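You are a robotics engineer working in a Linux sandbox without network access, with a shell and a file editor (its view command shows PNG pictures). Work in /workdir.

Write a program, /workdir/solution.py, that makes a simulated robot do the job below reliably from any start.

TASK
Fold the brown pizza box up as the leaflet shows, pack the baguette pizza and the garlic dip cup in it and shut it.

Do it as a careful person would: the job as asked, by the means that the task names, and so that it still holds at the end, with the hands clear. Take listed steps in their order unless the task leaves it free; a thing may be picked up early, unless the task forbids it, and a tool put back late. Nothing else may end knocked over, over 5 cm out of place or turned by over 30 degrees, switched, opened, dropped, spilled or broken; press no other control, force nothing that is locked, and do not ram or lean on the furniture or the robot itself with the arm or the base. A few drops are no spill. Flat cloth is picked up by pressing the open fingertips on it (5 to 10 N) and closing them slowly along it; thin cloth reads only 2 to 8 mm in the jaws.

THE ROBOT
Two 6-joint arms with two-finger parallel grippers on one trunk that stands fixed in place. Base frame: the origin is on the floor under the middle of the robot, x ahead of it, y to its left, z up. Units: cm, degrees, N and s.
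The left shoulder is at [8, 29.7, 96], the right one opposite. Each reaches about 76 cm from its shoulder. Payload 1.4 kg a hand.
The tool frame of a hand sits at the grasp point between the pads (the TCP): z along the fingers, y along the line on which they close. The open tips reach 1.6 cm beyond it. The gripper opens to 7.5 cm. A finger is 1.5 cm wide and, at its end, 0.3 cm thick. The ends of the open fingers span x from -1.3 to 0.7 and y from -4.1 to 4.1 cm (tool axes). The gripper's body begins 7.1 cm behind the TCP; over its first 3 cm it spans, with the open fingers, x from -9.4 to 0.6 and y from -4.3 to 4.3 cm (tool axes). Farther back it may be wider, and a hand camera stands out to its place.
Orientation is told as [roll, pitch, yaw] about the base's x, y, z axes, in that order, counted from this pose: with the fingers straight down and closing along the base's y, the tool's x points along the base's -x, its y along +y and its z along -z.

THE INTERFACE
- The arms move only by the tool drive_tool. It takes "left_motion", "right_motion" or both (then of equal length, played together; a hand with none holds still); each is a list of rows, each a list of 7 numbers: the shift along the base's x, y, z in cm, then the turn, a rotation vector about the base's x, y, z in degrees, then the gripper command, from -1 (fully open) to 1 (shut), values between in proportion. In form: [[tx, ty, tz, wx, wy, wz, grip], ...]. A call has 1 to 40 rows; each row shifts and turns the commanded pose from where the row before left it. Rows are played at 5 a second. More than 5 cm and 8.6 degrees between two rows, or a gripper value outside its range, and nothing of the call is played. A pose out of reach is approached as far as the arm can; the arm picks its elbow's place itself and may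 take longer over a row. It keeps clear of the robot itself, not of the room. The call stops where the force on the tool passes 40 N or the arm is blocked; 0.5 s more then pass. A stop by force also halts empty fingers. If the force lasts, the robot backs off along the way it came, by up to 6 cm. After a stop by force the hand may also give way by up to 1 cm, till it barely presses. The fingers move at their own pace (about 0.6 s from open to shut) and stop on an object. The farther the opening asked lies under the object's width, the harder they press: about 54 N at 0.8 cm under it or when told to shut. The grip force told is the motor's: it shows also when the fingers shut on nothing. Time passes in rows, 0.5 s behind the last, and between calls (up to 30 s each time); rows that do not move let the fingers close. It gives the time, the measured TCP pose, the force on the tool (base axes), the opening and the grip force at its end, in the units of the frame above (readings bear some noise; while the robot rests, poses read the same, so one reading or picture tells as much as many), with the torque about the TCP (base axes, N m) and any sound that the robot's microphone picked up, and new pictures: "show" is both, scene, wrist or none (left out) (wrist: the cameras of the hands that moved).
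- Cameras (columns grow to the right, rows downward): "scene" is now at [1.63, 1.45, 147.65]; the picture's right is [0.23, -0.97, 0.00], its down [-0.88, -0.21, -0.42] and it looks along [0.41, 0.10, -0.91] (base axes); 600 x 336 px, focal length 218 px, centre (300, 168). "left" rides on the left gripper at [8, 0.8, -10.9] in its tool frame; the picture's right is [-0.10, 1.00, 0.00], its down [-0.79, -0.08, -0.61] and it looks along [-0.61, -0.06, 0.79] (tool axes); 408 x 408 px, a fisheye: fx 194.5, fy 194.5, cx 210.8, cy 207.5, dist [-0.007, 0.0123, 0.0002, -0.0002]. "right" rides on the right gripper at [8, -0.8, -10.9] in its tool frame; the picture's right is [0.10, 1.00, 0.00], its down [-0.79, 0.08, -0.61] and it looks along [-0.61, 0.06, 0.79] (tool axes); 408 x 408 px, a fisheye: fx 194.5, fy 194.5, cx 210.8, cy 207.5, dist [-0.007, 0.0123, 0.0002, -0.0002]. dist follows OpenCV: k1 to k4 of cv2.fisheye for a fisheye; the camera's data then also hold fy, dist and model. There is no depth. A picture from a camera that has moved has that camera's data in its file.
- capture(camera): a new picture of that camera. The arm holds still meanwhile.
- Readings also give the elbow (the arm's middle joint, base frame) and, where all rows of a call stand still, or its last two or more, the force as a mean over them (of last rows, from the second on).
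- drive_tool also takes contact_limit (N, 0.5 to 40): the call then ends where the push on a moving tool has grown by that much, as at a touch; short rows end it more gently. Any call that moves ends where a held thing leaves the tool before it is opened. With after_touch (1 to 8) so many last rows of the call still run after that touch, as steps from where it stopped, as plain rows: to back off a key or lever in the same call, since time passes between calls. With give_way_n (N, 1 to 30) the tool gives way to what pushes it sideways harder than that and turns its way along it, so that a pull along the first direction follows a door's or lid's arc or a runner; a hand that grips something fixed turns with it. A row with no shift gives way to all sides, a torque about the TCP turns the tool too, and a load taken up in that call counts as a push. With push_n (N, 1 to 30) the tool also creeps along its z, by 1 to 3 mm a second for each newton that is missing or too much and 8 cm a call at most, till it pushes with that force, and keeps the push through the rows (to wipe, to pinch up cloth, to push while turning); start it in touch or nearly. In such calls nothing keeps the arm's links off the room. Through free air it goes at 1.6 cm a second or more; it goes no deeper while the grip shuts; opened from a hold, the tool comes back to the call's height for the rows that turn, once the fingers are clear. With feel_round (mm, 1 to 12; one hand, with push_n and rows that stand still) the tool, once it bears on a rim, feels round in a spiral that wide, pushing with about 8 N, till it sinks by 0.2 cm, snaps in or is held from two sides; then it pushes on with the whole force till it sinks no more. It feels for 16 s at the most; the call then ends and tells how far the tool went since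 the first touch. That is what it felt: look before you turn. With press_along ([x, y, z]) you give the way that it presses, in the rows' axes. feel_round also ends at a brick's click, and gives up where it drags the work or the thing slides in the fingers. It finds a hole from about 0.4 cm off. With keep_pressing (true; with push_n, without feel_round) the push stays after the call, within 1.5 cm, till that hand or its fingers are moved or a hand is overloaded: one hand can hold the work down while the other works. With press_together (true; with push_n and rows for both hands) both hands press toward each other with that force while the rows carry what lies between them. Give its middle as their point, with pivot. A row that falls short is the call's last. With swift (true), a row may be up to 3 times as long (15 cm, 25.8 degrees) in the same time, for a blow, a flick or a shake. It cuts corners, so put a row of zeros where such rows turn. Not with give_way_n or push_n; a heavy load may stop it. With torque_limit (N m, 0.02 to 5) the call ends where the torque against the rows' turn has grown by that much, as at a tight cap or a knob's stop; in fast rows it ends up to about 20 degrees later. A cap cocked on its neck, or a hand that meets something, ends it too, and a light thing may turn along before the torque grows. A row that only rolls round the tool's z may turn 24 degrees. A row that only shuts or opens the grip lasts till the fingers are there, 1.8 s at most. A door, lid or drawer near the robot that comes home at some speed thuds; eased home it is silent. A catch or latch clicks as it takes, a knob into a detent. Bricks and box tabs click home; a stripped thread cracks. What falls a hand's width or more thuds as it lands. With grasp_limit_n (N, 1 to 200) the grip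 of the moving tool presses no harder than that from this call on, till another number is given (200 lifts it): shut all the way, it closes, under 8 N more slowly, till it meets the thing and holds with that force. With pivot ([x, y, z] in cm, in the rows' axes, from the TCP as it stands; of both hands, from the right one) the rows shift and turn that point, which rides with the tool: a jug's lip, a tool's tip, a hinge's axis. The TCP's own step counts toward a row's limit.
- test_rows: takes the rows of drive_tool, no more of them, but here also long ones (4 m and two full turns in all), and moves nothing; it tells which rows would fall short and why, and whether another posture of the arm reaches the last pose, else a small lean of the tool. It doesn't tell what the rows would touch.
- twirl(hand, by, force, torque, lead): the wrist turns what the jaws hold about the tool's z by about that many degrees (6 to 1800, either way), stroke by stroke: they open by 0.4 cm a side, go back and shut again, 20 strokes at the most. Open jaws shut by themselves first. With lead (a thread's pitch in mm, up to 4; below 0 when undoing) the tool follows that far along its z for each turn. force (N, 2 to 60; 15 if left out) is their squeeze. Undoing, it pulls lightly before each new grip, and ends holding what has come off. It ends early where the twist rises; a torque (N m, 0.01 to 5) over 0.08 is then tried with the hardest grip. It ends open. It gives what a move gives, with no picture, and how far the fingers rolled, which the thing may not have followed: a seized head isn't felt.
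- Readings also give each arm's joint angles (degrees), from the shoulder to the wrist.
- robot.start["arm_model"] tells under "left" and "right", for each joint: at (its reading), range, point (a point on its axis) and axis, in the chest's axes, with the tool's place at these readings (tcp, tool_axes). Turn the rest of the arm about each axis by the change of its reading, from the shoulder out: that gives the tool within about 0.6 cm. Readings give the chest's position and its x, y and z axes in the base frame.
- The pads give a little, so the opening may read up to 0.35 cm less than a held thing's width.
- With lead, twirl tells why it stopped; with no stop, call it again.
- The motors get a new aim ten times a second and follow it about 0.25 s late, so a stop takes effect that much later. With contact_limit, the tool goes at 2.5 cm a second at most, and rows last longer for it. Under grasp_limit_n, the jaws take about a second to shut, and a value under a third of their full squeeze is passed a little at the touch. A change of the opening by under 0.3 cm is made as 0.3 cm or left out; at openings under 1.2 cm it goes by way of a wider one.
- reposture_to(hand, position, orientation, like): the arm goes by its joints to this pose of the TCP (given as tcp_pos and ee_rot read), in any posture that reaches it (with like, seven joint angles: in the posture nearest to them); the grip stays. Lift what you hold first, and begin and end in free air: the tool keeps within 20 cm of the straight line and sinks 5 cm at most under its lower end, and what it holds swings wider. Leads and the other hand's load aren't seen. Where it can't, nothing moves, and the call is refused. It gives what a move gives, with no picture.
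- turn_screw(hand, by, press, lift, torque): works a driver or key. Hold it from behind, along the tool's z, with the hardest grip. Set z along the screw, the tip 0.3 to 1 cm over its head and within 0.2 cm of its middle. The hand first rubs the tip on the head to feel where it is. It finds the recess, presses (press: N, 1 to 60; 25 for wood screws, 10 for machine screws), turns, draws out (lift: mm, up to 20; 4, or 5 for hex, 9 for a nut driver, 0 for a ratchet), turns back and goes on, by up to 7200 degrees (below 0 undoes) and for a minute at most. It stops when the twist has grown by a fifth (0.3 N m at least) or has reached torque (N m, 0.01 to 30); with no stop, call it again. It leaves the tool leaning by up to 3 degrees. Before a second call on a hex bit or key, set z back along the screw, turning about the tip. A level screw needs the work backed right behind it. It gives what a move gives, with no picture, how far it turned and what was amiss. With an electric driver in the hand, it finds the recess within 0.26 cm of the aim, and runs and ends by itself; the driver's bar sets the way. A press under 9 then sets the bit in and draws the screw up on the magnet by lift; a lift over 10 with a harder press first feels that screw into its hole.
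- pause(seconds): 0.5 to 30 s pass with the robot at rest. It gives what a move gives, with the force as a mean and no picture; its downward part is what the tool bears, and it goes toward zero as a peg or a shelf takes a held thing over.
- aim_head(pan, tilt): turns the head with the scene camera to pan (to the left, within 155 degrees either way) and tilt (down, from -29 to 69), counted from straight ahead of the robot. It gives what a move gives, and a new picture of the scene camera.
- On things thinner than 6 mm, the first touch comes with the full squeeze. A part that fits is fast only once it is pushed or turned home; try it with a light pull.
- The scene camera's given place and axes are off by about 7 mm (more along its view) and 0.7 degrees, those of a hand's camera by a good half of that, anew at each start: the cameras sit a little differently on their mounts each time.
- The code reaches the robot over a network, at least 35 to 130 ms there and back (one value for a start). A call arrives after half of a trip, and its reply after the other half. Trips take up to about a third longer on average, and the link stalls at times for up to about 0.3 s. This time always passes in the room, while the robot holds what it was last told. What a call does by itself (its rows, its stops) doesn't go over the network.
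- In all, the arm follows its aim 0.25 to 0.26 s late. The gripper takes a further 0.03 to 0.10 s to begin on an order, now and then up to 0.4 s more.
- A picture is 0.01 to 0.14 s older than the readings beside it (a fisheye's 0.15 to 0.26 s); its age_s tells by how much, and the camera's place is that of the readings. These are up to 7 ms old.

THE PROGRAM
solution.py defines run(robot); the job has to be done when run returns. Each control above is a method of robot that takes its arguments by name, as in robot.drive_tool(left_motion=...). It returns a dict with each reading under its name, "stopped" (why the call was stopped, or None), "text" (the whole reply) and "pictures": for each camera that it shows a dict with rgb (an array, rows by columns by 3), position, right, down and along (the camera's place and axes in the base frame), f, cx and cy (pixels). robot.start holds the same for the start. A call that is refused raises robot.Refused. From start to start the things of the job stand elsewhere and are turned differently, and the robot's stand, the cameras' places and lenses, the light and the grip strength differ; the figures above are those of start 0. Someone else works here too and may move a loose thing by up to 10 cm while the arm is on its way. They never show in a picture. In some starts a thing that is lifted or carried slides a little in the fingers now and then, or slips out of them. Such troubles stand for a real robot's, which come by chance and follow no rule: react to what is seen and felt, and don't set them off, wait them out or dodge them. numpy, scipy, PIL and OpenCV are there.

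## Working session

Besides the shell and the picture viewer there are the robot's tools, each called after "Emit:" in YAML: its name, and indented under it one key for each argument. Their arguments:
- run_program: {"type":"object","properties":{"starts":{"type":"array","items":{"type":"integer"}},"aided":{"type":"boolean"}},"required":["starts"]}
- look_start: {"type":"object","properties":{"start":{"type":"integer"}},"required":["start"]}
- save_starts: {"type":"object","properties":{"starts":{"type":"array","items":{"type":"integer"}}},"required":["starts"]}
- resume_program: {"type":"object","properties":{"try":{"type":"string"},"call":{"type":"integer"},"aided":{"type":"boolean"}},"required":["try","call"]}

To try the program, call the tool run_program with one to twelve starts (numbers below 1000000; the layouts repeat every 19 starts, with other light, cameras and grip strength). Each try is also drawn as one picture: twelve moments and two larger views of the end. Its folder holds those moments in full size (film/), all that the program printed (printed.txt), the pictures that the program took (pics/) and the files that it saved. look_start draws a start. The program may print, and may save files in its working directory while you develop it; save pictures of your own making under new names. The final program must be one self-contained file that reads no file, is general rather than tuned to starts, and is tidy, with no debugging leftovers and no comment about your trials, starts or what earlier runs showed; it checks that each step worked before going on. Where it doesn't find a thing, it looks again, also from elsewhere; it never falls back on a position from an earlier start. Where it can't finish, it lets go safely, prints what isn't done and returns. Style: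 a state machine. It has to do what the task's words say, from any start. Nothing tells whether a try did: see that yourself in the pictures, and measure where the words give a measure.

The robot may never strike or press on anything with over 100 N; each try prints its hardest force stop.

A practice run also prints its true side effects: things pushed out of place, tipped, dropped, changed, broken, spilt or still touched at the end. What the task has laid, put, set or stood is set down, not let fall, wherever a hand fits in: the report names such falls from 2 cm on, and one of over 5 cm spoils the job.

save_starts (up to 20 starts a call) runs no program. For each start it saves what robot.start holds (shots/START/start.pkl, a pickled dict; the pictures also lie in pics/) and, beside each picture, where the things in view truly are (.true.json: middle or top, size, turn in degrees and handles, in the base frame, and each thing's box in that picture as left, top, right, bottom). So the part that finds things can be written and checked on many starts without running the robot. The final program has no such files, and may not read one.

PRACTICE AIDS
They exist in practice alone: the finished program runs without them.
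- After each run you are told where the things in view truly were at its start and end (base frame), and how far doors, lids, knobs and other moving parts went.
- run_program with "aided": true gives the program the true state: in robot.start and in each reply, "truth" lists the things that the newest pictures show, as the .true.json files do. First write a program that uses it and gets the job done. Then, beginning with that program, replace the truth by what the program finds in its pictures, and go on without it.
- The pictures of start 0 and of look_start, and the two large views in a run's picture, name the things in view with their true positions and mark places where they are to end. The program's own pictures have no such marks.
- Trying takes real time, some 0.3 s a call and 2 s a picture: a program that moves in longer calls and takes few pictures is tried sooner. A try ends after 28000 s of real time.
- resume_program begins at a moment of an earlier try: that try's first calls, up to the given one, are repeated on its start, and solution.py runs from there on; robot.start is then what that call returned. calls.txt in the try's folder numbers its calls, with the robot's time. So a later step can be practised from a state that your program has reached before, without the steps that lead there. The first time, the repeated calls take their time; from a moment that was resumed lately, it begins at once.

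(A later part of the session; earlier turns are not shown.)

```bash
cd /workdir && grep -v ' see ' runs/094_start89/log.txt | cut -c1-260
```

```text
PLAN WingSqueeze 39.3 9.8 2.3 {'opened': 45.0, 'bend': 55.0, 'end': 154, 'steep': [50, 50], 'slant': -18}
V 2.4 3.4 2 psi0 -62 | 55>53 0N o-0.2 | 65>57 1N o-0.1 | 75>64 1N o-0.0 | 85>69 1N o-0.2 | 95>70 0N o-0.2 | 105>72 0N o-0.0 | yaw 2.0
  rest 50.3
V 2.4 3.4 2 psi0 -62 | 55>53 0N o-0.2 | 105>70 1N o-0.1 | yaw 2.0
  rest 50.3
  #440 box moved -0.4 -0.1 3.0
V 2.4 3.4 3.5 psi0 -62 | 55>52 0N o-0.2 | 105>74 1N o-0.7 | yaw 3.0
  rest 50.3
V 2.4 3.4 0 psi0 -62 | 55>53 0N o-0.3 | 105>63 0N o0.8 | yaw 1.0
  rest 50.3
  #456 box moved -0.3 -0.1 2.0
V 2.8 3.4 2 psi0 -60 | 55>46 5N o0.2 | 105>79 23N o-0.4 | yaw 3.0
  rest 50.3
V 2.0 3.4 2 psi0 -64 | 55>53 0N o-0.2 | 105>64 1N o-0.1 | yaw 2.0
  rest 50.3
  #472 box moved -0.2 0.1 2.0
  #472 ! stopped in row 6 (left hand): the held thing left the tool; the commanded pose is now the measured one
V 2.4 2.6 2 psi0 -57 | 55>42 8N o0.3 | 105>45 0N o0.4 | yaw 3.0
  rest 45.0
V 2.4 4.0 2 psi0 -64 | 55>48 0N o0.1 | 105>72 1N o0.4 | yaw 1.0
  rest 50.3
V 2.4 3.4 2 psi0 -62 | 55>52 0N o0.1 | 65>57 0N o0.2 | 75>64 1N o0.2 | 85>72 1N o0.2 | 95>74 1N o0.3 | 105>76 1N o0.4 | 114>78 1N o0.6 | 124>80 1N o0.7 | 134>81 1N o0.8 | 144>82 0N o0.9 | 154>82 1N o1.0 | yaw 3.0
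  rest 50.3
```

```bash
cd /workdir && ls && wc -l src/*.py
```

```text
L
M
S
cal.pkl
cal1.py
cal2.py
cal3.py
cal4.py
crop.py
dev.py
devkit.py
e.py
e1.py
ed.py
errors.pkl
fmap.py
fmap2.py
fuzz.py
g.py
kin.py
lib.py
mk.sh
mock.py
mock2.py
model.py
off.py
old
pics
plan_dev.py
r.py
runs
same.py
sheet.py
shots
solution.py
src
st.py
start0
t.py
t2.py
view
vis_dev.py
x.py
x1.py
x2.py
x3.py
    74 src/a_head.py
   240 src/b_arm.py
   153 src/c_box.py
   371 src/d_sight.py
   117 src/e_bench.py
   244 src/f_moves.py
   114 src/g_fold.py
    66 src/h_ears.py
    98 src/i_front.py
   249 src/j_lid.py
    52 src/k_food.py
   106 src/l_layout.py
   333 src/m_work.py
   336 src/n_folder.py
   144 src/p_job.py
  2697 total
```

```bash
cd /workdir && cat src/j_lid.py
```

```text
# ---------------------------------------------------------------- the lid

def lid_point(opened, along, off):
    """A point of the lid as (v, z), with the back wall and lid bent by `opened` in all; `off` counts inwards."""
    back = min(opened - np.clip(opened / 5, 0, 14), 90)
    hinge = np.array([9.55 + 4.32 * cos(back), CARD / 2 + 4.32 * sin(back)])
    return hinge + along * np.array([cos(opened), sin(opened)]) + off * np.array([-sin(opened), cos(opened)])


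class FlapGrip:
    """The jaws round the lid's flap, with the fingertips 1 cm from its crease."""
    SLOT, FLATTEST = 2.2, 55.  # the loose opening, and the most that the hand can lean over the table

    def __init__(self, scene, end, roll, flip):
        self.box, self.opened, self.flap = scene.box, scene.opened(), scene.angles['flap']
        self.end, self.roll, self.flip = end, roll, flip

    def axes(self, opened, bend):
        return grip_axes(self.box[:3, 1], min(90 - bend - opened, self.FLATTEST), self.roll, self.flip)

    def goal(self, opened, bend, width=0., back_off=0.):
        R, tip = self.axes(opened, bend), place(self.box, [0, *lid_point(opened, 18.13 + cos(bend), sin(bend))])
        return tip_goal(R, tip - back_off * R[:, 2], width=width)


class LidLift(FlapGrip):
    """Gets a fingertip under the flat lid's flap, pinches it and bends the lid up far enough to get behind it."""
    TAKEN = 8.  # the lid's angle at the pinch

    def scoop(self, under, lift=0., press=0.):
        """The lower fingertip on the table, `under` the flap's edge."""
        R, (v, _) = self.axes(0, 0), lid_point(self.opened, 18.13 + 3.35 * cos(self.flap) - under, 0)
        lower = place(self.box, [0, v, .3 + lift])
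        return Goal(frame(R, lower - self.flip * R[:, 1] * self.SLOT / 2 - TIP * R[:, 2]), self.SLOT, -press * Z, lower)

    def hover(self):
        return self.scoop(-2, 6)

    def taking(self):
        return [self.scoop(-1.4, .8), self.scoop(-1.4, press=2), self.scoop(1.1, press=2),
                self.goal(max(self.TAKEN, self.opened), self.flap, self.SLOT)]

    def rest(self):
        return .45 * (self.end - 25)

    def lifting(self):
        return [self.goal(opened, self.flap) for opened in np.linspace(self.TAKEN, self.end, 10)[1:]]

    def lowering(self):
        return [self.goal(opened, self.flap) for opened in np.linspace(self.end, self.rest(), 7)[1:]]

    def leaving(self):
        return [self.goal(self.rest(), self.flap, 4.)] * 3 + [self.goal(self.rest(), self.flap, 4., 4)]

    def outline(self):
        return [self.hover(), self.taking()[2], *self.lifting()[::-4]]


class LidPush:
    """Shut fingers push the lid from behind, `u` off its middle; the hand's roll changes on the way."""
    ALONG, LOWEST = 13., 14.  # where it is pushed, and the least angle at which the fingers get behind it
    ROLLS = [((first, last), abs(first) / 120 + abs(last) / 70) for first in (-15, -28, -42) for last in (0, -12, -24)]

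    def __init__(self, scene, end, u, rolls, flip):
        self.box, self.end, self.u, self.rolls, self.flip = scene.box, end, u, rolls, flip
        self.first = max(scene.opened() - max(scene.angles['lid'] - 14, 0) / 4, self.LOWEST)

    def goal(self, opened, push=0., aside=0., lift=0.):
        lean = np.interp(opened, [20, 60, 100, 160], [55, 52, 42, 26])
        along, off = np.interp(opened, [60, 160], [15.3, self.ALONG]), np.interp(opened + lean, [70, 110], [2.6, .3])
        v, z = lid_point(opened, along, -off)
        R = grip_axes(self.box[:3, 1], lean, np.interp(opened, [45, 120], self.rolls), self.flip)
        force = push * self.box[:3, :3] @ [0, -sin(opened), cos(opened)]
        return tip_goal(R, place(self.box, [self.u, v + aside, max(z, .6) + lift]), force)

    def hover(self):
        return self.goal(self.first, aside=5, lift=2)

    def pushing(self):
        steps = int((self.end - self.first) / 6) + 3
        return [self.goal(self.first, aside=4)] + [self.goal(opened, 1.5) for opened in np.linspace(self.first, self.end, steps)]

    def leaving(self, rest):
        return [self.goal(opened) for opened in np.linspace(self.end - 6, rest, 6)] + [self.goal(rest, aside=5)]

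    def outline(self):
        return [self.goal(self.first, aside=4), *[self.goal(opened) for opened in np.linspace(self.end, 60, 4)]]


class FlapTurn(FlapGrip):
    """Pinches the raised lid's flap and turns it in."""

    def __init__(self, scene, end, roll, flip):
        super().__init__(scene, end, roll, flip)
        self.rest = max(sprung_from(end), self.flap)

    def hover(self):
        return self.goal(self.opened, self.flap, 5., 6)

    def taking(self):
        return [self.goal(self.opened, self.flap, 5.)]

    def bending(self):
        return [self.goal(self.opened, bend) for bend in np.linspace(self.flap, self.end, 9)]

    def leaving(self):
        back = [self.goal(self.opened, bend) for bend in np.linspace(self.end, self.rest, 5)[1:]]
        return back + [self.goal(self.opened, self.rest, 5., back_off) for back_off in (0, 0, 0, 6)]

    def outline(self):
        return [self.hover(), *self.bending()[::4]]


class WingGrip:
    """The jaws come over the raised lid's upper end and along a wing's crease, so that the wrist rolls about it.

    The wrist may have the room for that only if the lid is steeper than it rests; a finger then lifts it, and it
    stands at the angles `steep` when the bend begins and ends. The fingers' leading edge is `slant` off the crease.
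    A spot is counted from the crease, outwards and to the inside of the lid.
    """
    TIPS = 14.  # where the fingertips are along the lid: 2 cm below the wing's corner

    def __init__(self, scene, wing, end, steep, slant):
        self.box, self.opened, self.bend = scene.box, scene.opened(), scene.angles[wing]
        self.side, self.end, self.steep, self.slant = 1 if wing[-1] == '+' else -1, end, steep, slant
        self.rest = max(sprung_from(end), self.bend)

    def lid_at(self, bend):
        return max(np.interp(bend, [self.bend, self.end], self.steep), self.opened)

    def goal(self, bend, spot, turned, slant, width, lifted_by, back_off):
        """The jaws' plane is `turned` like a wing that is bent so far; their leading edge passes `spot`, DEPTH from the tips."""
        slope = 0 if self.side > 0 else 42  # the fingers' straight edge leads at the far wing, their sloping one at the near
        leading = np.array([.6 * self.side - self.DEPTH * sin(slope), 0, TIP - self.DEPTH * cos(slope)])
        ray, tilt = np.array([self.side * cos(turned), 0, sin(turned)]), slope + slant
        z, x = -cos(tilt) * Y - sin(tilt) * ray, self.side * (sin(tilt) * Y - cos(tilt) * ray)
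        R = turn(X, self.lid_at(bend)) @ np.array([x, cross(z, x), z]).T
        opened = self.opened + lifted_by * (self.lid_at(bend) - self.opened)
        at = [self.side * (8.58 + spot[0]), *lid_point(opened, self.TIPS + self.DEPTH + back_off, spot[1])]
        return Goal(self.box @ frame(R, at - R @ leading), width)

    def hover(self):
        return self.around(self.bend, 9)

    def outline(self):
        return [self.hover(), self.taking()[0], *self.bending()[::2], self.leaving()[-2]]


class WingTurn(WingGrip):
    """Takes a wing between the jaws and rolls it in, as far as the inner finger has room."""
    DEPTH, SLOT, LOOSE = 2., .3, 2.4

    def at(self, bend, width=SLOT, lifted_by=1., back_off=0.):
        slant = np.interp(bend, [50, 100], [self.slant, 5])
        return self.goal(bend, 1.1 * np.array([cos(bend), sin(bend)]), bend, slant, width, lifted_by, back_off)

    def around(self, bend, back_off=0.):
        return self.at(bend, 6., 0, back_off)

    def taking(self):
        return [self.around(self.bend)] + [self.at(self.bend, self.LOOSE, share) for share in (0, 0, 0, .5, 1)]

    def bending(self):
        return [self.at(bend) for bend in np.linspace(self.bend, self.end, 9)]

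    def leaving(self):
        back = [self.at(bend) for bend in np.linspace(self.end, self.rest, 5)[1:]]
        lowering = [self.at(self.rest, self.LOOSE, share) for share in (1, .67, .33, 0)]
        return back + lowering + [self.around(self.rest, back_off) for back_off in (0, 0, 0, 9)]


class WingSqueeze(WingGrip):
    """One finger goes behind the lid and the other over a half-bent wing's edge; the jaws then press the wing over."""
    DEPTH, BEHIND, BARELY = 4.13, np.array([-3.7, -CARD / 2]), 2.7  # BARELY in, the front finger is still beyond the wing

    def across(self, bend):
        """How the jaws are turned, and their width, while they hold the wing at this bend."""
        chord = 3.35 * np.array([cos(bend), sin(bend)]) + [0, CARD / 2] - self.BEHIND
        overlap = .5 - 2.15 * sin(self.slant)
        lean = max(atan(*chord) - np.degrees(np.arcsin(min(overlap / np.linalg.norm(chord), 1))), 0)
        return -lean, chord @ [sin(lean), cos(lean)]

    def at(self, bend, width=OPEN, lifted_by=1., back_off=0., clear=0.):
        turned = self.across(bend)[0]
        spot = self.BEHIND + [0, -clear] + width / 2 * np.array([-sin(turned), cos(turned)])
        return self.goal(bend, spot, turned, self.slant, width, lifted_by, back_off)

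    def around(self, bend, back_off=BARELY):
        return self.at(bend, OPEN, 0, back_off, .8)

    def taking(self):
        return [self.around(self.bend), *[self.at(self.bend, OPEN, share, self.BARELY) for share in (.5, 1)], self.at(self.bend)]

    def bending(self):
        goals = [self.at(bend, self.across(bend)[1]) for bend in np.linspace(self.bend, self.end, 9)]
        return [goal._replace(width=goal.width - .3) for goal in goals]

    def leaving(self):
        back = [self.at(bend, self.across(bend)[1] + .5) for bend in np.linspace(self.end, self.rest, 5)[1:]]
        lowering = [self.at(self.rest, OPEN, share, self.BARELY) for share in (1, .5)]
        return back + [self.at(self.rest)] * 2 + lowering + [self.around(self.rest), self.around(self.rest, 9)]


class LidShut(LidPush):
    """Pushes the lid until it is ajar. The rear fingertip then keeps it down, while the front one
    reaches over its edge, bends the flap in and leads it behind the front wall.
    """
    LOWEST, AJAR, ENTERED = 24., 160., 173.
    LED = -7.8  # the v at which the fingertip leads the flap down
    HOME, SPRUNG = {'back': 89, 'lid': 92, 'flap': 86}, {'back': 48, 'lid': 52}

    def __init__(self, scene, u, rolls, flip):
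        super().__init__(scene, self.AJAR, u, rolls, flip)

    def straddle(self, opened, front, pull=0., press=1.5, lift=0.):
        """The rear fingertip on the lid and the front one at (v, z) = `front`."""
        rear = lid_point(opened, self.ALONG, -.3)
        span = front - rear
        R = grip_axes(self.box[:3, 1], atan(span[1], -span[0]), self.rolls[1], self.flip)
        middle, at = (place(self.box, [self.u, *point]) + lift * Z for point in (rear + span / 2, rear))
        return Goal(frame(R, middle - TIP * R[:, 2]), np.linalg.norm(span), pull * self.box[:3, 1] - press * Z, at)

    def reaching(self):
        along = [self.straddle(self.AJAR, lid_point(self.AJAR, self.ALONG + width, -.3 - .1 * width))
                 for width in np.arange(.8, 7.3, .8)]
        return along + [self.straddle(self.AJAR, lid_point(self.AJAR, 20.15, depth)) for depth in (0, 1, 1.9)]

    def leading(self, opened):
        return np.array([self.LED, lid_point(opened, 18.13, 0)[1] - 2])

    def bending(self):
        first, last = lid_point(self.AJAR, 20.15, 1.9), self.leading(165)
        return [self.straddle(self.AJAR + 5 * t, first + t * (last - first), 2.5 * t) for t in np.linspace(0, 1, 7)[1:]]

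    def entering(self):
        return [self.straddle(opened, self.leading(opened), 2.5) for opened in np.linspace(165, self.ENTERED, 5)[1:]]

    def pressing(self, press=10., lift=0.):
        return self.straddle(180, np.array([-9.9, 5.9]), 0, press, lift)

    def closing(self):
        return [self.straddle(174, np.array([-8.6, 5.3]), 1.5), self.straddle(175, np.array([-9.5, 5.8])),
                self.pressing(3), self.pressing()]

    def outline(self):
        return super().outline() + [self.reaching()[-1], self.entering()[-1], self.pressing()]
```

```bash
cd /workdir && cat src/n_folder.py
```

```text
# ---------------------------------------------------------------- the steps of the folding

ROLLS = (0, -15, 15, -28, 28)


class Folder(Worker):
    """Plans and carries out each kind of fold."""

    def __init__(self, robot):
        super().__init__(robot)
        self.misses = Counter()  # strokes that left their flap as it was
        self.front_raised = False

    def bend_of(self, name):
        return sum(self.scene.angles[panel] for panel in FLAPS[name].panels)

    def plan_stroke(self, name, goal, least):
        flap, bend = FLAPS[name], self.bend_of(name)
        needed = .6 if bend > 65 and goal < 100 else 1
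        rolls = ROLLS[:1] if bend < 7.5 and len(flap.panels) == 1 else ROLLS  # only a level fingertip catches a flat edge
        strokes = [(Stroke(self.scene.box, flap, bend, goal, along, roll, flip, needed * effort),
                    3 * (1 - effort) + abs(roll) / 70 + abs(along) / 25)
                   for flip in (1, -1) for roll in rolls for along in (0, -flap.spread, flap.spread) for effort in (1, .92)]
        options = [Option(hand, stroke, cost + self.mover.way(hand, stroke.hover().pose) / 150
                          + .4 * self.misses[name, hand, stroke.choices[:3]])
                   for stroke, cost in strokes if self.scene.within_edges(stroke.tip) > 2.2 + 3 * least for hand in HANDS]
        moving = flap.panels + (EARS if name.startswith('side') else ())
        return self.mover.choose(options, self.scene.obstacles(moving), least=least)

    def stroke(self, name, goal):
        """One stroke towards the overbend `goal`; gives the bend that it aimed at."""
        flap, body = FLAPS[name], self.body
        option = self.planned(lambda least: self.plan_stroke(name, goal, least))
        if not self.approach(option):
            return 0
        hand, stroke = option.hand, Stroke(self.scene.box, flap, option.move.bend, goal, *option.move.choices)
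        body.move(hand, stroke.hover(), stroke.landing()[0], speed=2.5)
        down = body.move(hand, *stroke.landing()[1:], speed=.6, wait=1)
        stroke.anchor(body.pose(hand), body.width(hand))
        if down and body.move(hand, *stroke.taking(), speed=.6, wait=4, grasp_limit_n=8):
            if stroke.bend < 30 and body.squeeze(hand) > 4:
                stroke.feel(body.pose(hand), body.width(hand))
            body.move(hand, *stroke.bending(), speed=1.3, spin=3.5, wait=25 if stroke.end > 135 else 3,
                      grasp_limit_n=stroke.squeeze)
        body.move(hand, *stroke.leaving(), wait=1)
        self.sight.box_may_move(.3, 1)
        self.sight.expect(max(stroke.gain() / 2, 5), **{flap.panels[-1]: stroke.bend + .8 * stroke.gain()})
        if name.startswith('side') and stroke.end > 140:  # the floor has bent its ears back
            self.sight.expect(4.5, **dict.fromkeys(ears_of(name), EarSweep.SPLAYED))
        self.inspect(flap.panels[-1], hands=[hand])
        self.misses[name, hand, stroke.choices[:3]] += self.bend_of(name) < stroke.bend + .3 * stroke.gain()
        return stroke.end

    def crease(self, name, wanted, goal):
        """Strokes a flap until it stays bent by `wanted`; `goal` is the overbend that should do it."""
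        for _ in range(14):
            self.inspect(FLAPS[name].panels[-1])
            before = self.bend_of(name)
            if before >= wanted:
                return
            if self.stroke(name, goal) >= goal and self.bend_of(name) > min(before + 2, wanted - 8):
                goal = min(goal + (wanted + 2 - self.bend_of(name)) / .58, 168)
        raise Setback('the %s does not stay bent' % name)

    def straighten(self, side):
        """Brings a side upright again that the work on its ears has pushed out."""
        for least in (84, 81, 79):
            self.inspect(side)
            if self.bend_of(side) < least:
                self.stroke(side, 92)

    # The ears

    def plan_ear(self, ear, end, least):
        scene, hand = self.scene, 'left' if ear[0] == 'b' else 'right'
        side, (away, home) = 'side' + ear[-1], self.own_side(hand)
        out = (1 if ear[-1] == '+' else -1) * scene.box[:3, 0]
        axes = [(R, cost + .3 * (R[:, 2] @ away > -.1))
                for R, cost in free_axes([away, unit(away + out), out, home], (10, 20, 30))]
        room = scene.obstacles((ear, side)), scene.box_balls(set(PANELS) - {side}), least
        starts = [(sweep, cost, sweep.tipping()) for R, cost in axes for sweep in [EarSweep(scene, ear, 85, R, R)]]
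        first = self.mover.choose([Option(hand, sweep, cost + 2 * tipping) for sweep, cost, tipping in starts
                                   if tipping < sweep.MOST_TIPPING], *room)
        if first is None:
            return None
        R0 = first.move.R0
        turns = [np.degrees(Rotation.from_matrix(R @ R0.T).magnitude()) for R, _ in axes]
        whole = self.mover.choose([Option(hand, sweep, cost / 2 + by / 200 + sweep.touch(end)[3] / 3)
                                   for (R, cost), by in zip(axes, turns) if by < 110
                                   for sweep in [EarSweep(scene, ear, end, R0, R)]], *room)
        spots = [(0, v if hand == 'right' else -v, CARD) for v in (4, 7)]
        hold = whole and self.plan_hold(other(hand), spots, -20 * Z, swept(whole), least)
        return hold and (whole, hold)

    def sweep_ear(self, ear, wanted, end):
        scene, body, sight, side = self.scene, self.body, self.sight, 'side' + ear[-1]
        for _ in range(5):
            self.inspect(ear, side, within=3)
            if scene.angles[ear] >= wanted:
                return
            if scene.angles[side] < 72 and max(map(scene.angles.get, ears_of(side))) < 30:
                self.crease(side, 82, 150)
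            elif scene.angles[side] < 72:
                self.straighten(side)
            hand, planned, _ = self.set_up(lambda least: self.plan_ear(ear, end, least))
            sweep = EarSweep(scene, ear, end, planned.R0, planned.R1)
            if body.move(hand, *sweep.starting(), speed=1.2):
                body.move(hand, *sweep.ending(), speed=1.2, wait=10)
            body.move(hand, *sweep.leaving(), wait=1)
            sight.box_may_move(.3, 1.5)
            sight.may_bend(5, **{side: 1})
            sight.expect(28, **{ear: 58})
            self.let_go()
            self.inspect(ear, side, within=3)
            if scene.angles[ear] > 50:
                end = min(end + (wanted + 4 - scene.angles[ear]) / .58, 172)
        raise Setback('an ear does not stay in')

    # The front wall

    def plan_ridge(self, avoid, least, shift=0., force=30.):
        """A press of the left hand on the front wall's top that keeps off the spheres `avoid`."""
        u, v = self.scene.box[:3, :2].T
        options = [Option('left', RidgePress(self.scene.box, R, along, shift, force), 2 * cost + (1 + R[:, 0] @ v))
                   for along in (7, 5) for R, cost in free_axes([v, unit(v + u)], (10, 20, 30)) if R[:, 0] @ v < -.7]
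        return self.mover.choose(options, np.vstack([self.scene.obstacles(FRONT), avoid]), least=least)

    def plan_roll(self, least):
        scene = self.scene
        for u in (-5, -3):
            roll = self.mover.choose([Option('right', Roll(scene, u, roll), abs(roll + 20) / 70) for roll in (0, -15, -22, -28)],
                                     scene.obstacles(FRONT), least=least)
            spots = [(u / 2, v, CARD) for v in (4, 7)]
            hold = roll and self.plan_hold('left', spots, -26 * Z - 4 * scene.box[:3, 1], swept(roll), least)
            if hold and self.plan_ridge(taken_by('right', roll.move.pinching()) + [0, 0, 0, 1.8], least):
                return roll, hold
        return None

    def roll_over(self):
        """Raises the front wall and turns the inner wall down; the right hand is left holding the two together."""
        body = self.body
        hand, roll, _ = self.set_up(self.plan_roll)
        roll.box, self.front_raised = self.scene.box, True
        body.move(hand, roll.hover(), roll.landing()[0])
        body.move(hand, *roll.landing()[1:], speed=.7, wait=2)
        body.move(hand, *roll.raising(), speed=1, spin=3, wait=1)
        over, stalls = roll.over, 0
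        while over < 140 and stalls < 3:
            goals = [roll.turning(o, min(o / 10, 8) + 2.5 * stalls) for o in np.linspace(over, over + 22, 3)[1:]]
            body.move(hand, *goals, speed=.8, spin=3, wait=2, grasp_limit_n=20)
            over, before = roll.turned(body.pose(hand), body.width(hand)), over
            stalls += over < before + 5
        if over > 115:
            self.pinch_wall(hand, roll)
        self.holding[hand] = roll
        self.mover.busy.add(hand)
        self.sight.box_may_move(.4, 1.5)
        if not .5 < body.width(hand) < 1.5:
            self.let_go([hand])
            raise Setback('the inner wall does not roll over')
        self.let_go(['left'])
        self.sight.expect(1.5, **{'front': 89.5, 'top': 78, 'inner': 102, 'fear+': 90, 'fear-': 90, 'side+': 89, 'side-': 89})

    def pinch_wall(self, hand, roll):
        """Shuts the jaws on the two walls: hard if the tabs scrape along the floor, then so lightly that they can sink."""
        body = self.body
        if body.width(hand) > 1.6:
            body.move(hand, roll.straddling(), speed=.6, spin=3, wait=4)
        for squeeze in (14, 22, 30, 36, 42):
            body.move(hand, roll.pinching(), speed=.4, spin=3, wait=6, grasp_limit_n=squeeze)
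            if body.width(hand) < 1.15:
                break
        if body.squeeze(hand) > 17:
            body.move(hand, roll.pinching(opening=1.4), wait=3)
        body.move(hand, roll.pinching(8, Roll.HELD), wait=6, grasp_limit_n=14)

    def press_tabs(self):
        """Presses on the wall's top until both tabs have clicked into their slots."""
        for shift, force in ((0, 25), (0, 31), (.35, 31), (-.35, 31), (0, 34), (.7, 31), (-.7, 31)):
            press = self.body.clicks < 2 and self.plan_ridge(NOTHING, -.5, shift, force)
            if press:
                with suppress(Setback):
                    if self.hold(press):
                        self.body.pause(1 if self.body.clicks > 1 else 6)
                self.let_go(['left'])
        if self.body.clicks < 2:
            raise Setback('the tabs do not click')

    def find_front(self):
        """Measures the front wall after it has been let go unlocked."""
        for name, spread in zip(FRONT, (6, 2, 9, 6, 6)):
            self.sight.may_bend(spread, **{name: 1})
        self.inspect('front', 'inner', within=4)

    # The back wall

    def with_floor_held(self, option, avoid, least):
        """A move of the left hand on the lid, with a hold of the right one on the tray's floor."""
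        spots = [(0, -2, CARD), (3, -2, CARD), (0, -4, CARD), (3, -4.5, CARD)]
        hold = option and self.plan_hold('right', spots, -20 * Z, np.vstack([avoid, swept(option)]), least, (20, 35, 45))
        return hold and (option, hold)

    def plan_lid(self, least):
        scene = self.scene
        obstacles = scene.obstacles(LID)
        push = self.mover.choose([Option('left', LidPush(scene, 106, u, rolls, 1), cost + abs(u) / 20)
                                  for u in (0, 3, -3) for rolls, cost in LidPush.ROLLS], obstacles, least=least)
        move = push
        if push and scene.opened() < LidPush.LOWEST:
            move = self.mover.choose([Option('left', LidLift(scene, top, roll, flip), abs(roll) / 100 + (80 - top) / 30)
                                      for top in (80, 70, 60) for roll in ROLLS for flip in (1, -1)], obstacles, least=least)
        return move and self.with_floor_held(move, np.vstack([scene.lid_balls(90, 100, 110), swept(push)]), least)

    def lift_lid(self):
        """Bends the back wall and the lid up past upright; they then stay raised at a slant."""
        scene, body, sight = self.scene, self.body, self.sight
        for attempt in range(5):
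            if scene.opened() < LidPush.LOWEST:
                self.crease('flap', 9 + 3 * attempt, 33 + 6 * attempt)  # only so that a fingertip gets under it
            hand, move, _ = self.set_up(self.plan_lid)
            move.box = scene.box
            if isinstance(move, LidLift):
                body.move(hand, move.hover(), move.taking()[0])
                if body.move(hand, *move.taking()[1:], speed=.5, wait=1):
                    body.move(hand, Goal(width=0.), wait=6, grasp_limit_n=20)
                    body.move(hand, *move.lifting(), spin=5, wait=8)
                    body.move(hand, *move.lowering(), spin=5, wait=1)
                body.move(hand, *move.leaving())
                sight.expect(3, back=14, lid=5)
            else:
                body.move(hand, *move.pushing(), spin=5, wait=15)
                body.move(hand, *move.leaving(38), speed=3, wait=1)
                sight.expect(3, back=28, lid=7)
            sight.box_may_move(.3, 1.5)
            sight.may_bend(8, back=1, lid=.2)
            sight.may_bend(3, flap=1)
            self.let_go()
            self.inspect('back', 'lid', within=3)
            if isinstance(move, LidPush) and scene.opened() > LidShut.LOWEST:
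                return
        raise Setback('the lid does not stay up')

    # The wings and the flap

    def plan_fold(self, name, goal, least):
        scene = self.scene
        if name == 'flap':
            moves = [(FlapTurn(scene, goal, roll, flip), abs(roll) / 100) for roll in (*ROLLS, 38, -38) for flip in (1, -1)]
        elif scene.angles[name] < 38:
            moves = [(WingTurn(scene, name, end, (first, last), slant), (105 - end) / 40 + first / 80 + abs(last - 60) / 200 - slant / 200)
                     for end in (105, 95, 85) for first in (40, 50, 60) for last in (50, 60, 70, 80) for slant in (-8, -18)]
        else:
            moves = [(WingSqueeze(scene, name, goal, (steep, steep), slant), steep / 80 - slant / 100)
                     for steep in (40, 50, 60, 70) for slant in (0, -9, -18)]
        option = self.mover.choose([Option('left', move, cost) for move, cost in moves], scene.obstacles(LID), least=least)
        return self.with_floor_held(option, scene.lid_balls(60, 80), least)

    def fold_in(self, name, wanted, goal):
        """Bends a wing or the flap of the raised lid until it stays bent by `wanted`; `goal` is the overbend that should do it."""
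        scene, body, sight = self.scene, self.body, self.sight
        for _ in range(6):
            self.inspect(name, 'back', 'lid')
            before = scene.angles[name]
            if before >= wanted:
                return
            hand, move, _ = self.set_up(lambda least: self.plan_fold(name, goal, least))
            move.box = scene.box
            if body.move(hand, move.hover(), *move.taking(), speed=1.2, spin=4, wait=2):
                body.move(hand, move.bending()[0], wait=4, grasp_limit_n=30)
                body.move(hand, *move.bending()[1:], speed=1, spin=4, wait=25 if move.end > 135 else 3, grasp_limit_n=30)
            body.move(hand, *move.leaving(), speed=1.5, spin=5, wait=1)
            sight.box_may_move(.3, 1.5)
            sight.may_bend(4, back=1, lid=.2)
            sight.expect(max((move.rest - before) / 2, 5), **{name: before + .8 * (move.rest - before)})
            self.let_go()
            self.inspect(name, 'back', 'lid')
            if move.end >= goal and scene.angles[name] > min(before + 2, wanted - 8):
                goal = min(goal + (wanted + 2 - scene.angles[name]) / .58, 168)
        raise Setback('the %s does not stay bent' % name)

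    # Shutting

    def plan_shut(self, least):
        scene = self.scene
        for u in (3.5, -3.5):
            shut = self.mover.choose([Option('left', LidShut(scene, u, rolls, 1), cost) for rolls, cost in LidPush.ROLLS],
                                     np.vstack([scene.food_balls(), scene.clutter]), least=least)
            hold = shut and self.plan_hold('right', [(-2.2 * u, -8.8, 4.65)], -12 * Z,
                                           np.vstack([scene.lid_balls(130, 145, 160), swept(shut)]), least, (40, 50, 58), FRONT)
            if hold:
                return shut, hold
        return None

    def shut_lid(self):
        """Leads the flap in and presses the lid home; it backs out if the hand on the front wall loses its hold."""
        body = self.body
        hand, shut, _ = self.set_up(self.plan_shut)
        self.reseat('right')
        shut.box, seat, gone = self.scene.box, body.pose('right'), []
        body.move(hand, *shut.pushing(), spin=5, wait=3)
        for goals in (shut.reaching(), shut.bending(), shut.entering()):
            gone += goals
            if not body.move(hand, *goals, speed=1, spin=4, wait=2, grasp_limit_n=12) or apart(seat, body.pose('right'))[0] > 1.1:
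                body.move(hand, *gone[::-1], speed=1, spin=4)
                break
        else:
            self.let_go()
            body.move(hand, *shut.closing(), speed=.6, spin=4, wait=45)
            body.move(hand, shut.pressing(0), shut.pressing(0, 1.5), speed=.4)
        body.move(hand, *shut.leaving(78), speed=3, wait=1)
        self.sight.expect(1, **shut.SPRUNG)  # the hands must get clear even if the lid has followed them up
        self.withdraw()
        self.sight.expect(1.2, **shut.HOME)

    # Packing

    def inside(self, name):
        """Tells whether the food lies on the box's floor, clear of the walls."""
        spine = place(inverse(self.scene.box), np.c_[Layout.spine(name, self.scene.food[name]), np.zeros(5)])
        return abs(spine[:, :2] - [0, .2]).max() + FOOD[name].width / 2 < 8.3

    def berths(self, name):
        """Places in the box for a food, each with its cost. The baguette has most room aslant, off the middle."""
        if name == 'baguette':
            spots = [(*(side * np.clip(room, 0, 3) * [1 if yaw > 90 else -1, 1]), yaw, .8 * max(-room.min(), 0))
                     for yaw in (0, 22, 45, 68, 90, 112, 135, 158) for side in (1, -1)
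                     for room in [4.4 - 4.9 * abs(np.array([cos(yaw), sin(yaw)]))]]
        else:
            taken = place(inverse(self.scene.box), np.c_[Layout.spine('baguette', self.scene.food['baguette']), np.zeros(5)])
            spots = [(u, v, 0, max(7.8 - room, 0) / 3 + np.hypot(u, v) / 20)
                     for u in np.linspace(-4.3, 4.3, 5) for v in np.linspace(-4.3, 4.3, 5)
                     for room in [cdist([(u, v + .4)], taken[:, :2]).min()] if room > 6.1]
        return [(self.scene.box @ frame(turn(Z, yaw), [u, v + .4, CARD]), cost)
                for u, v, yaw, cost in sorted(spots, key=lambda spot: spot[3])]
```

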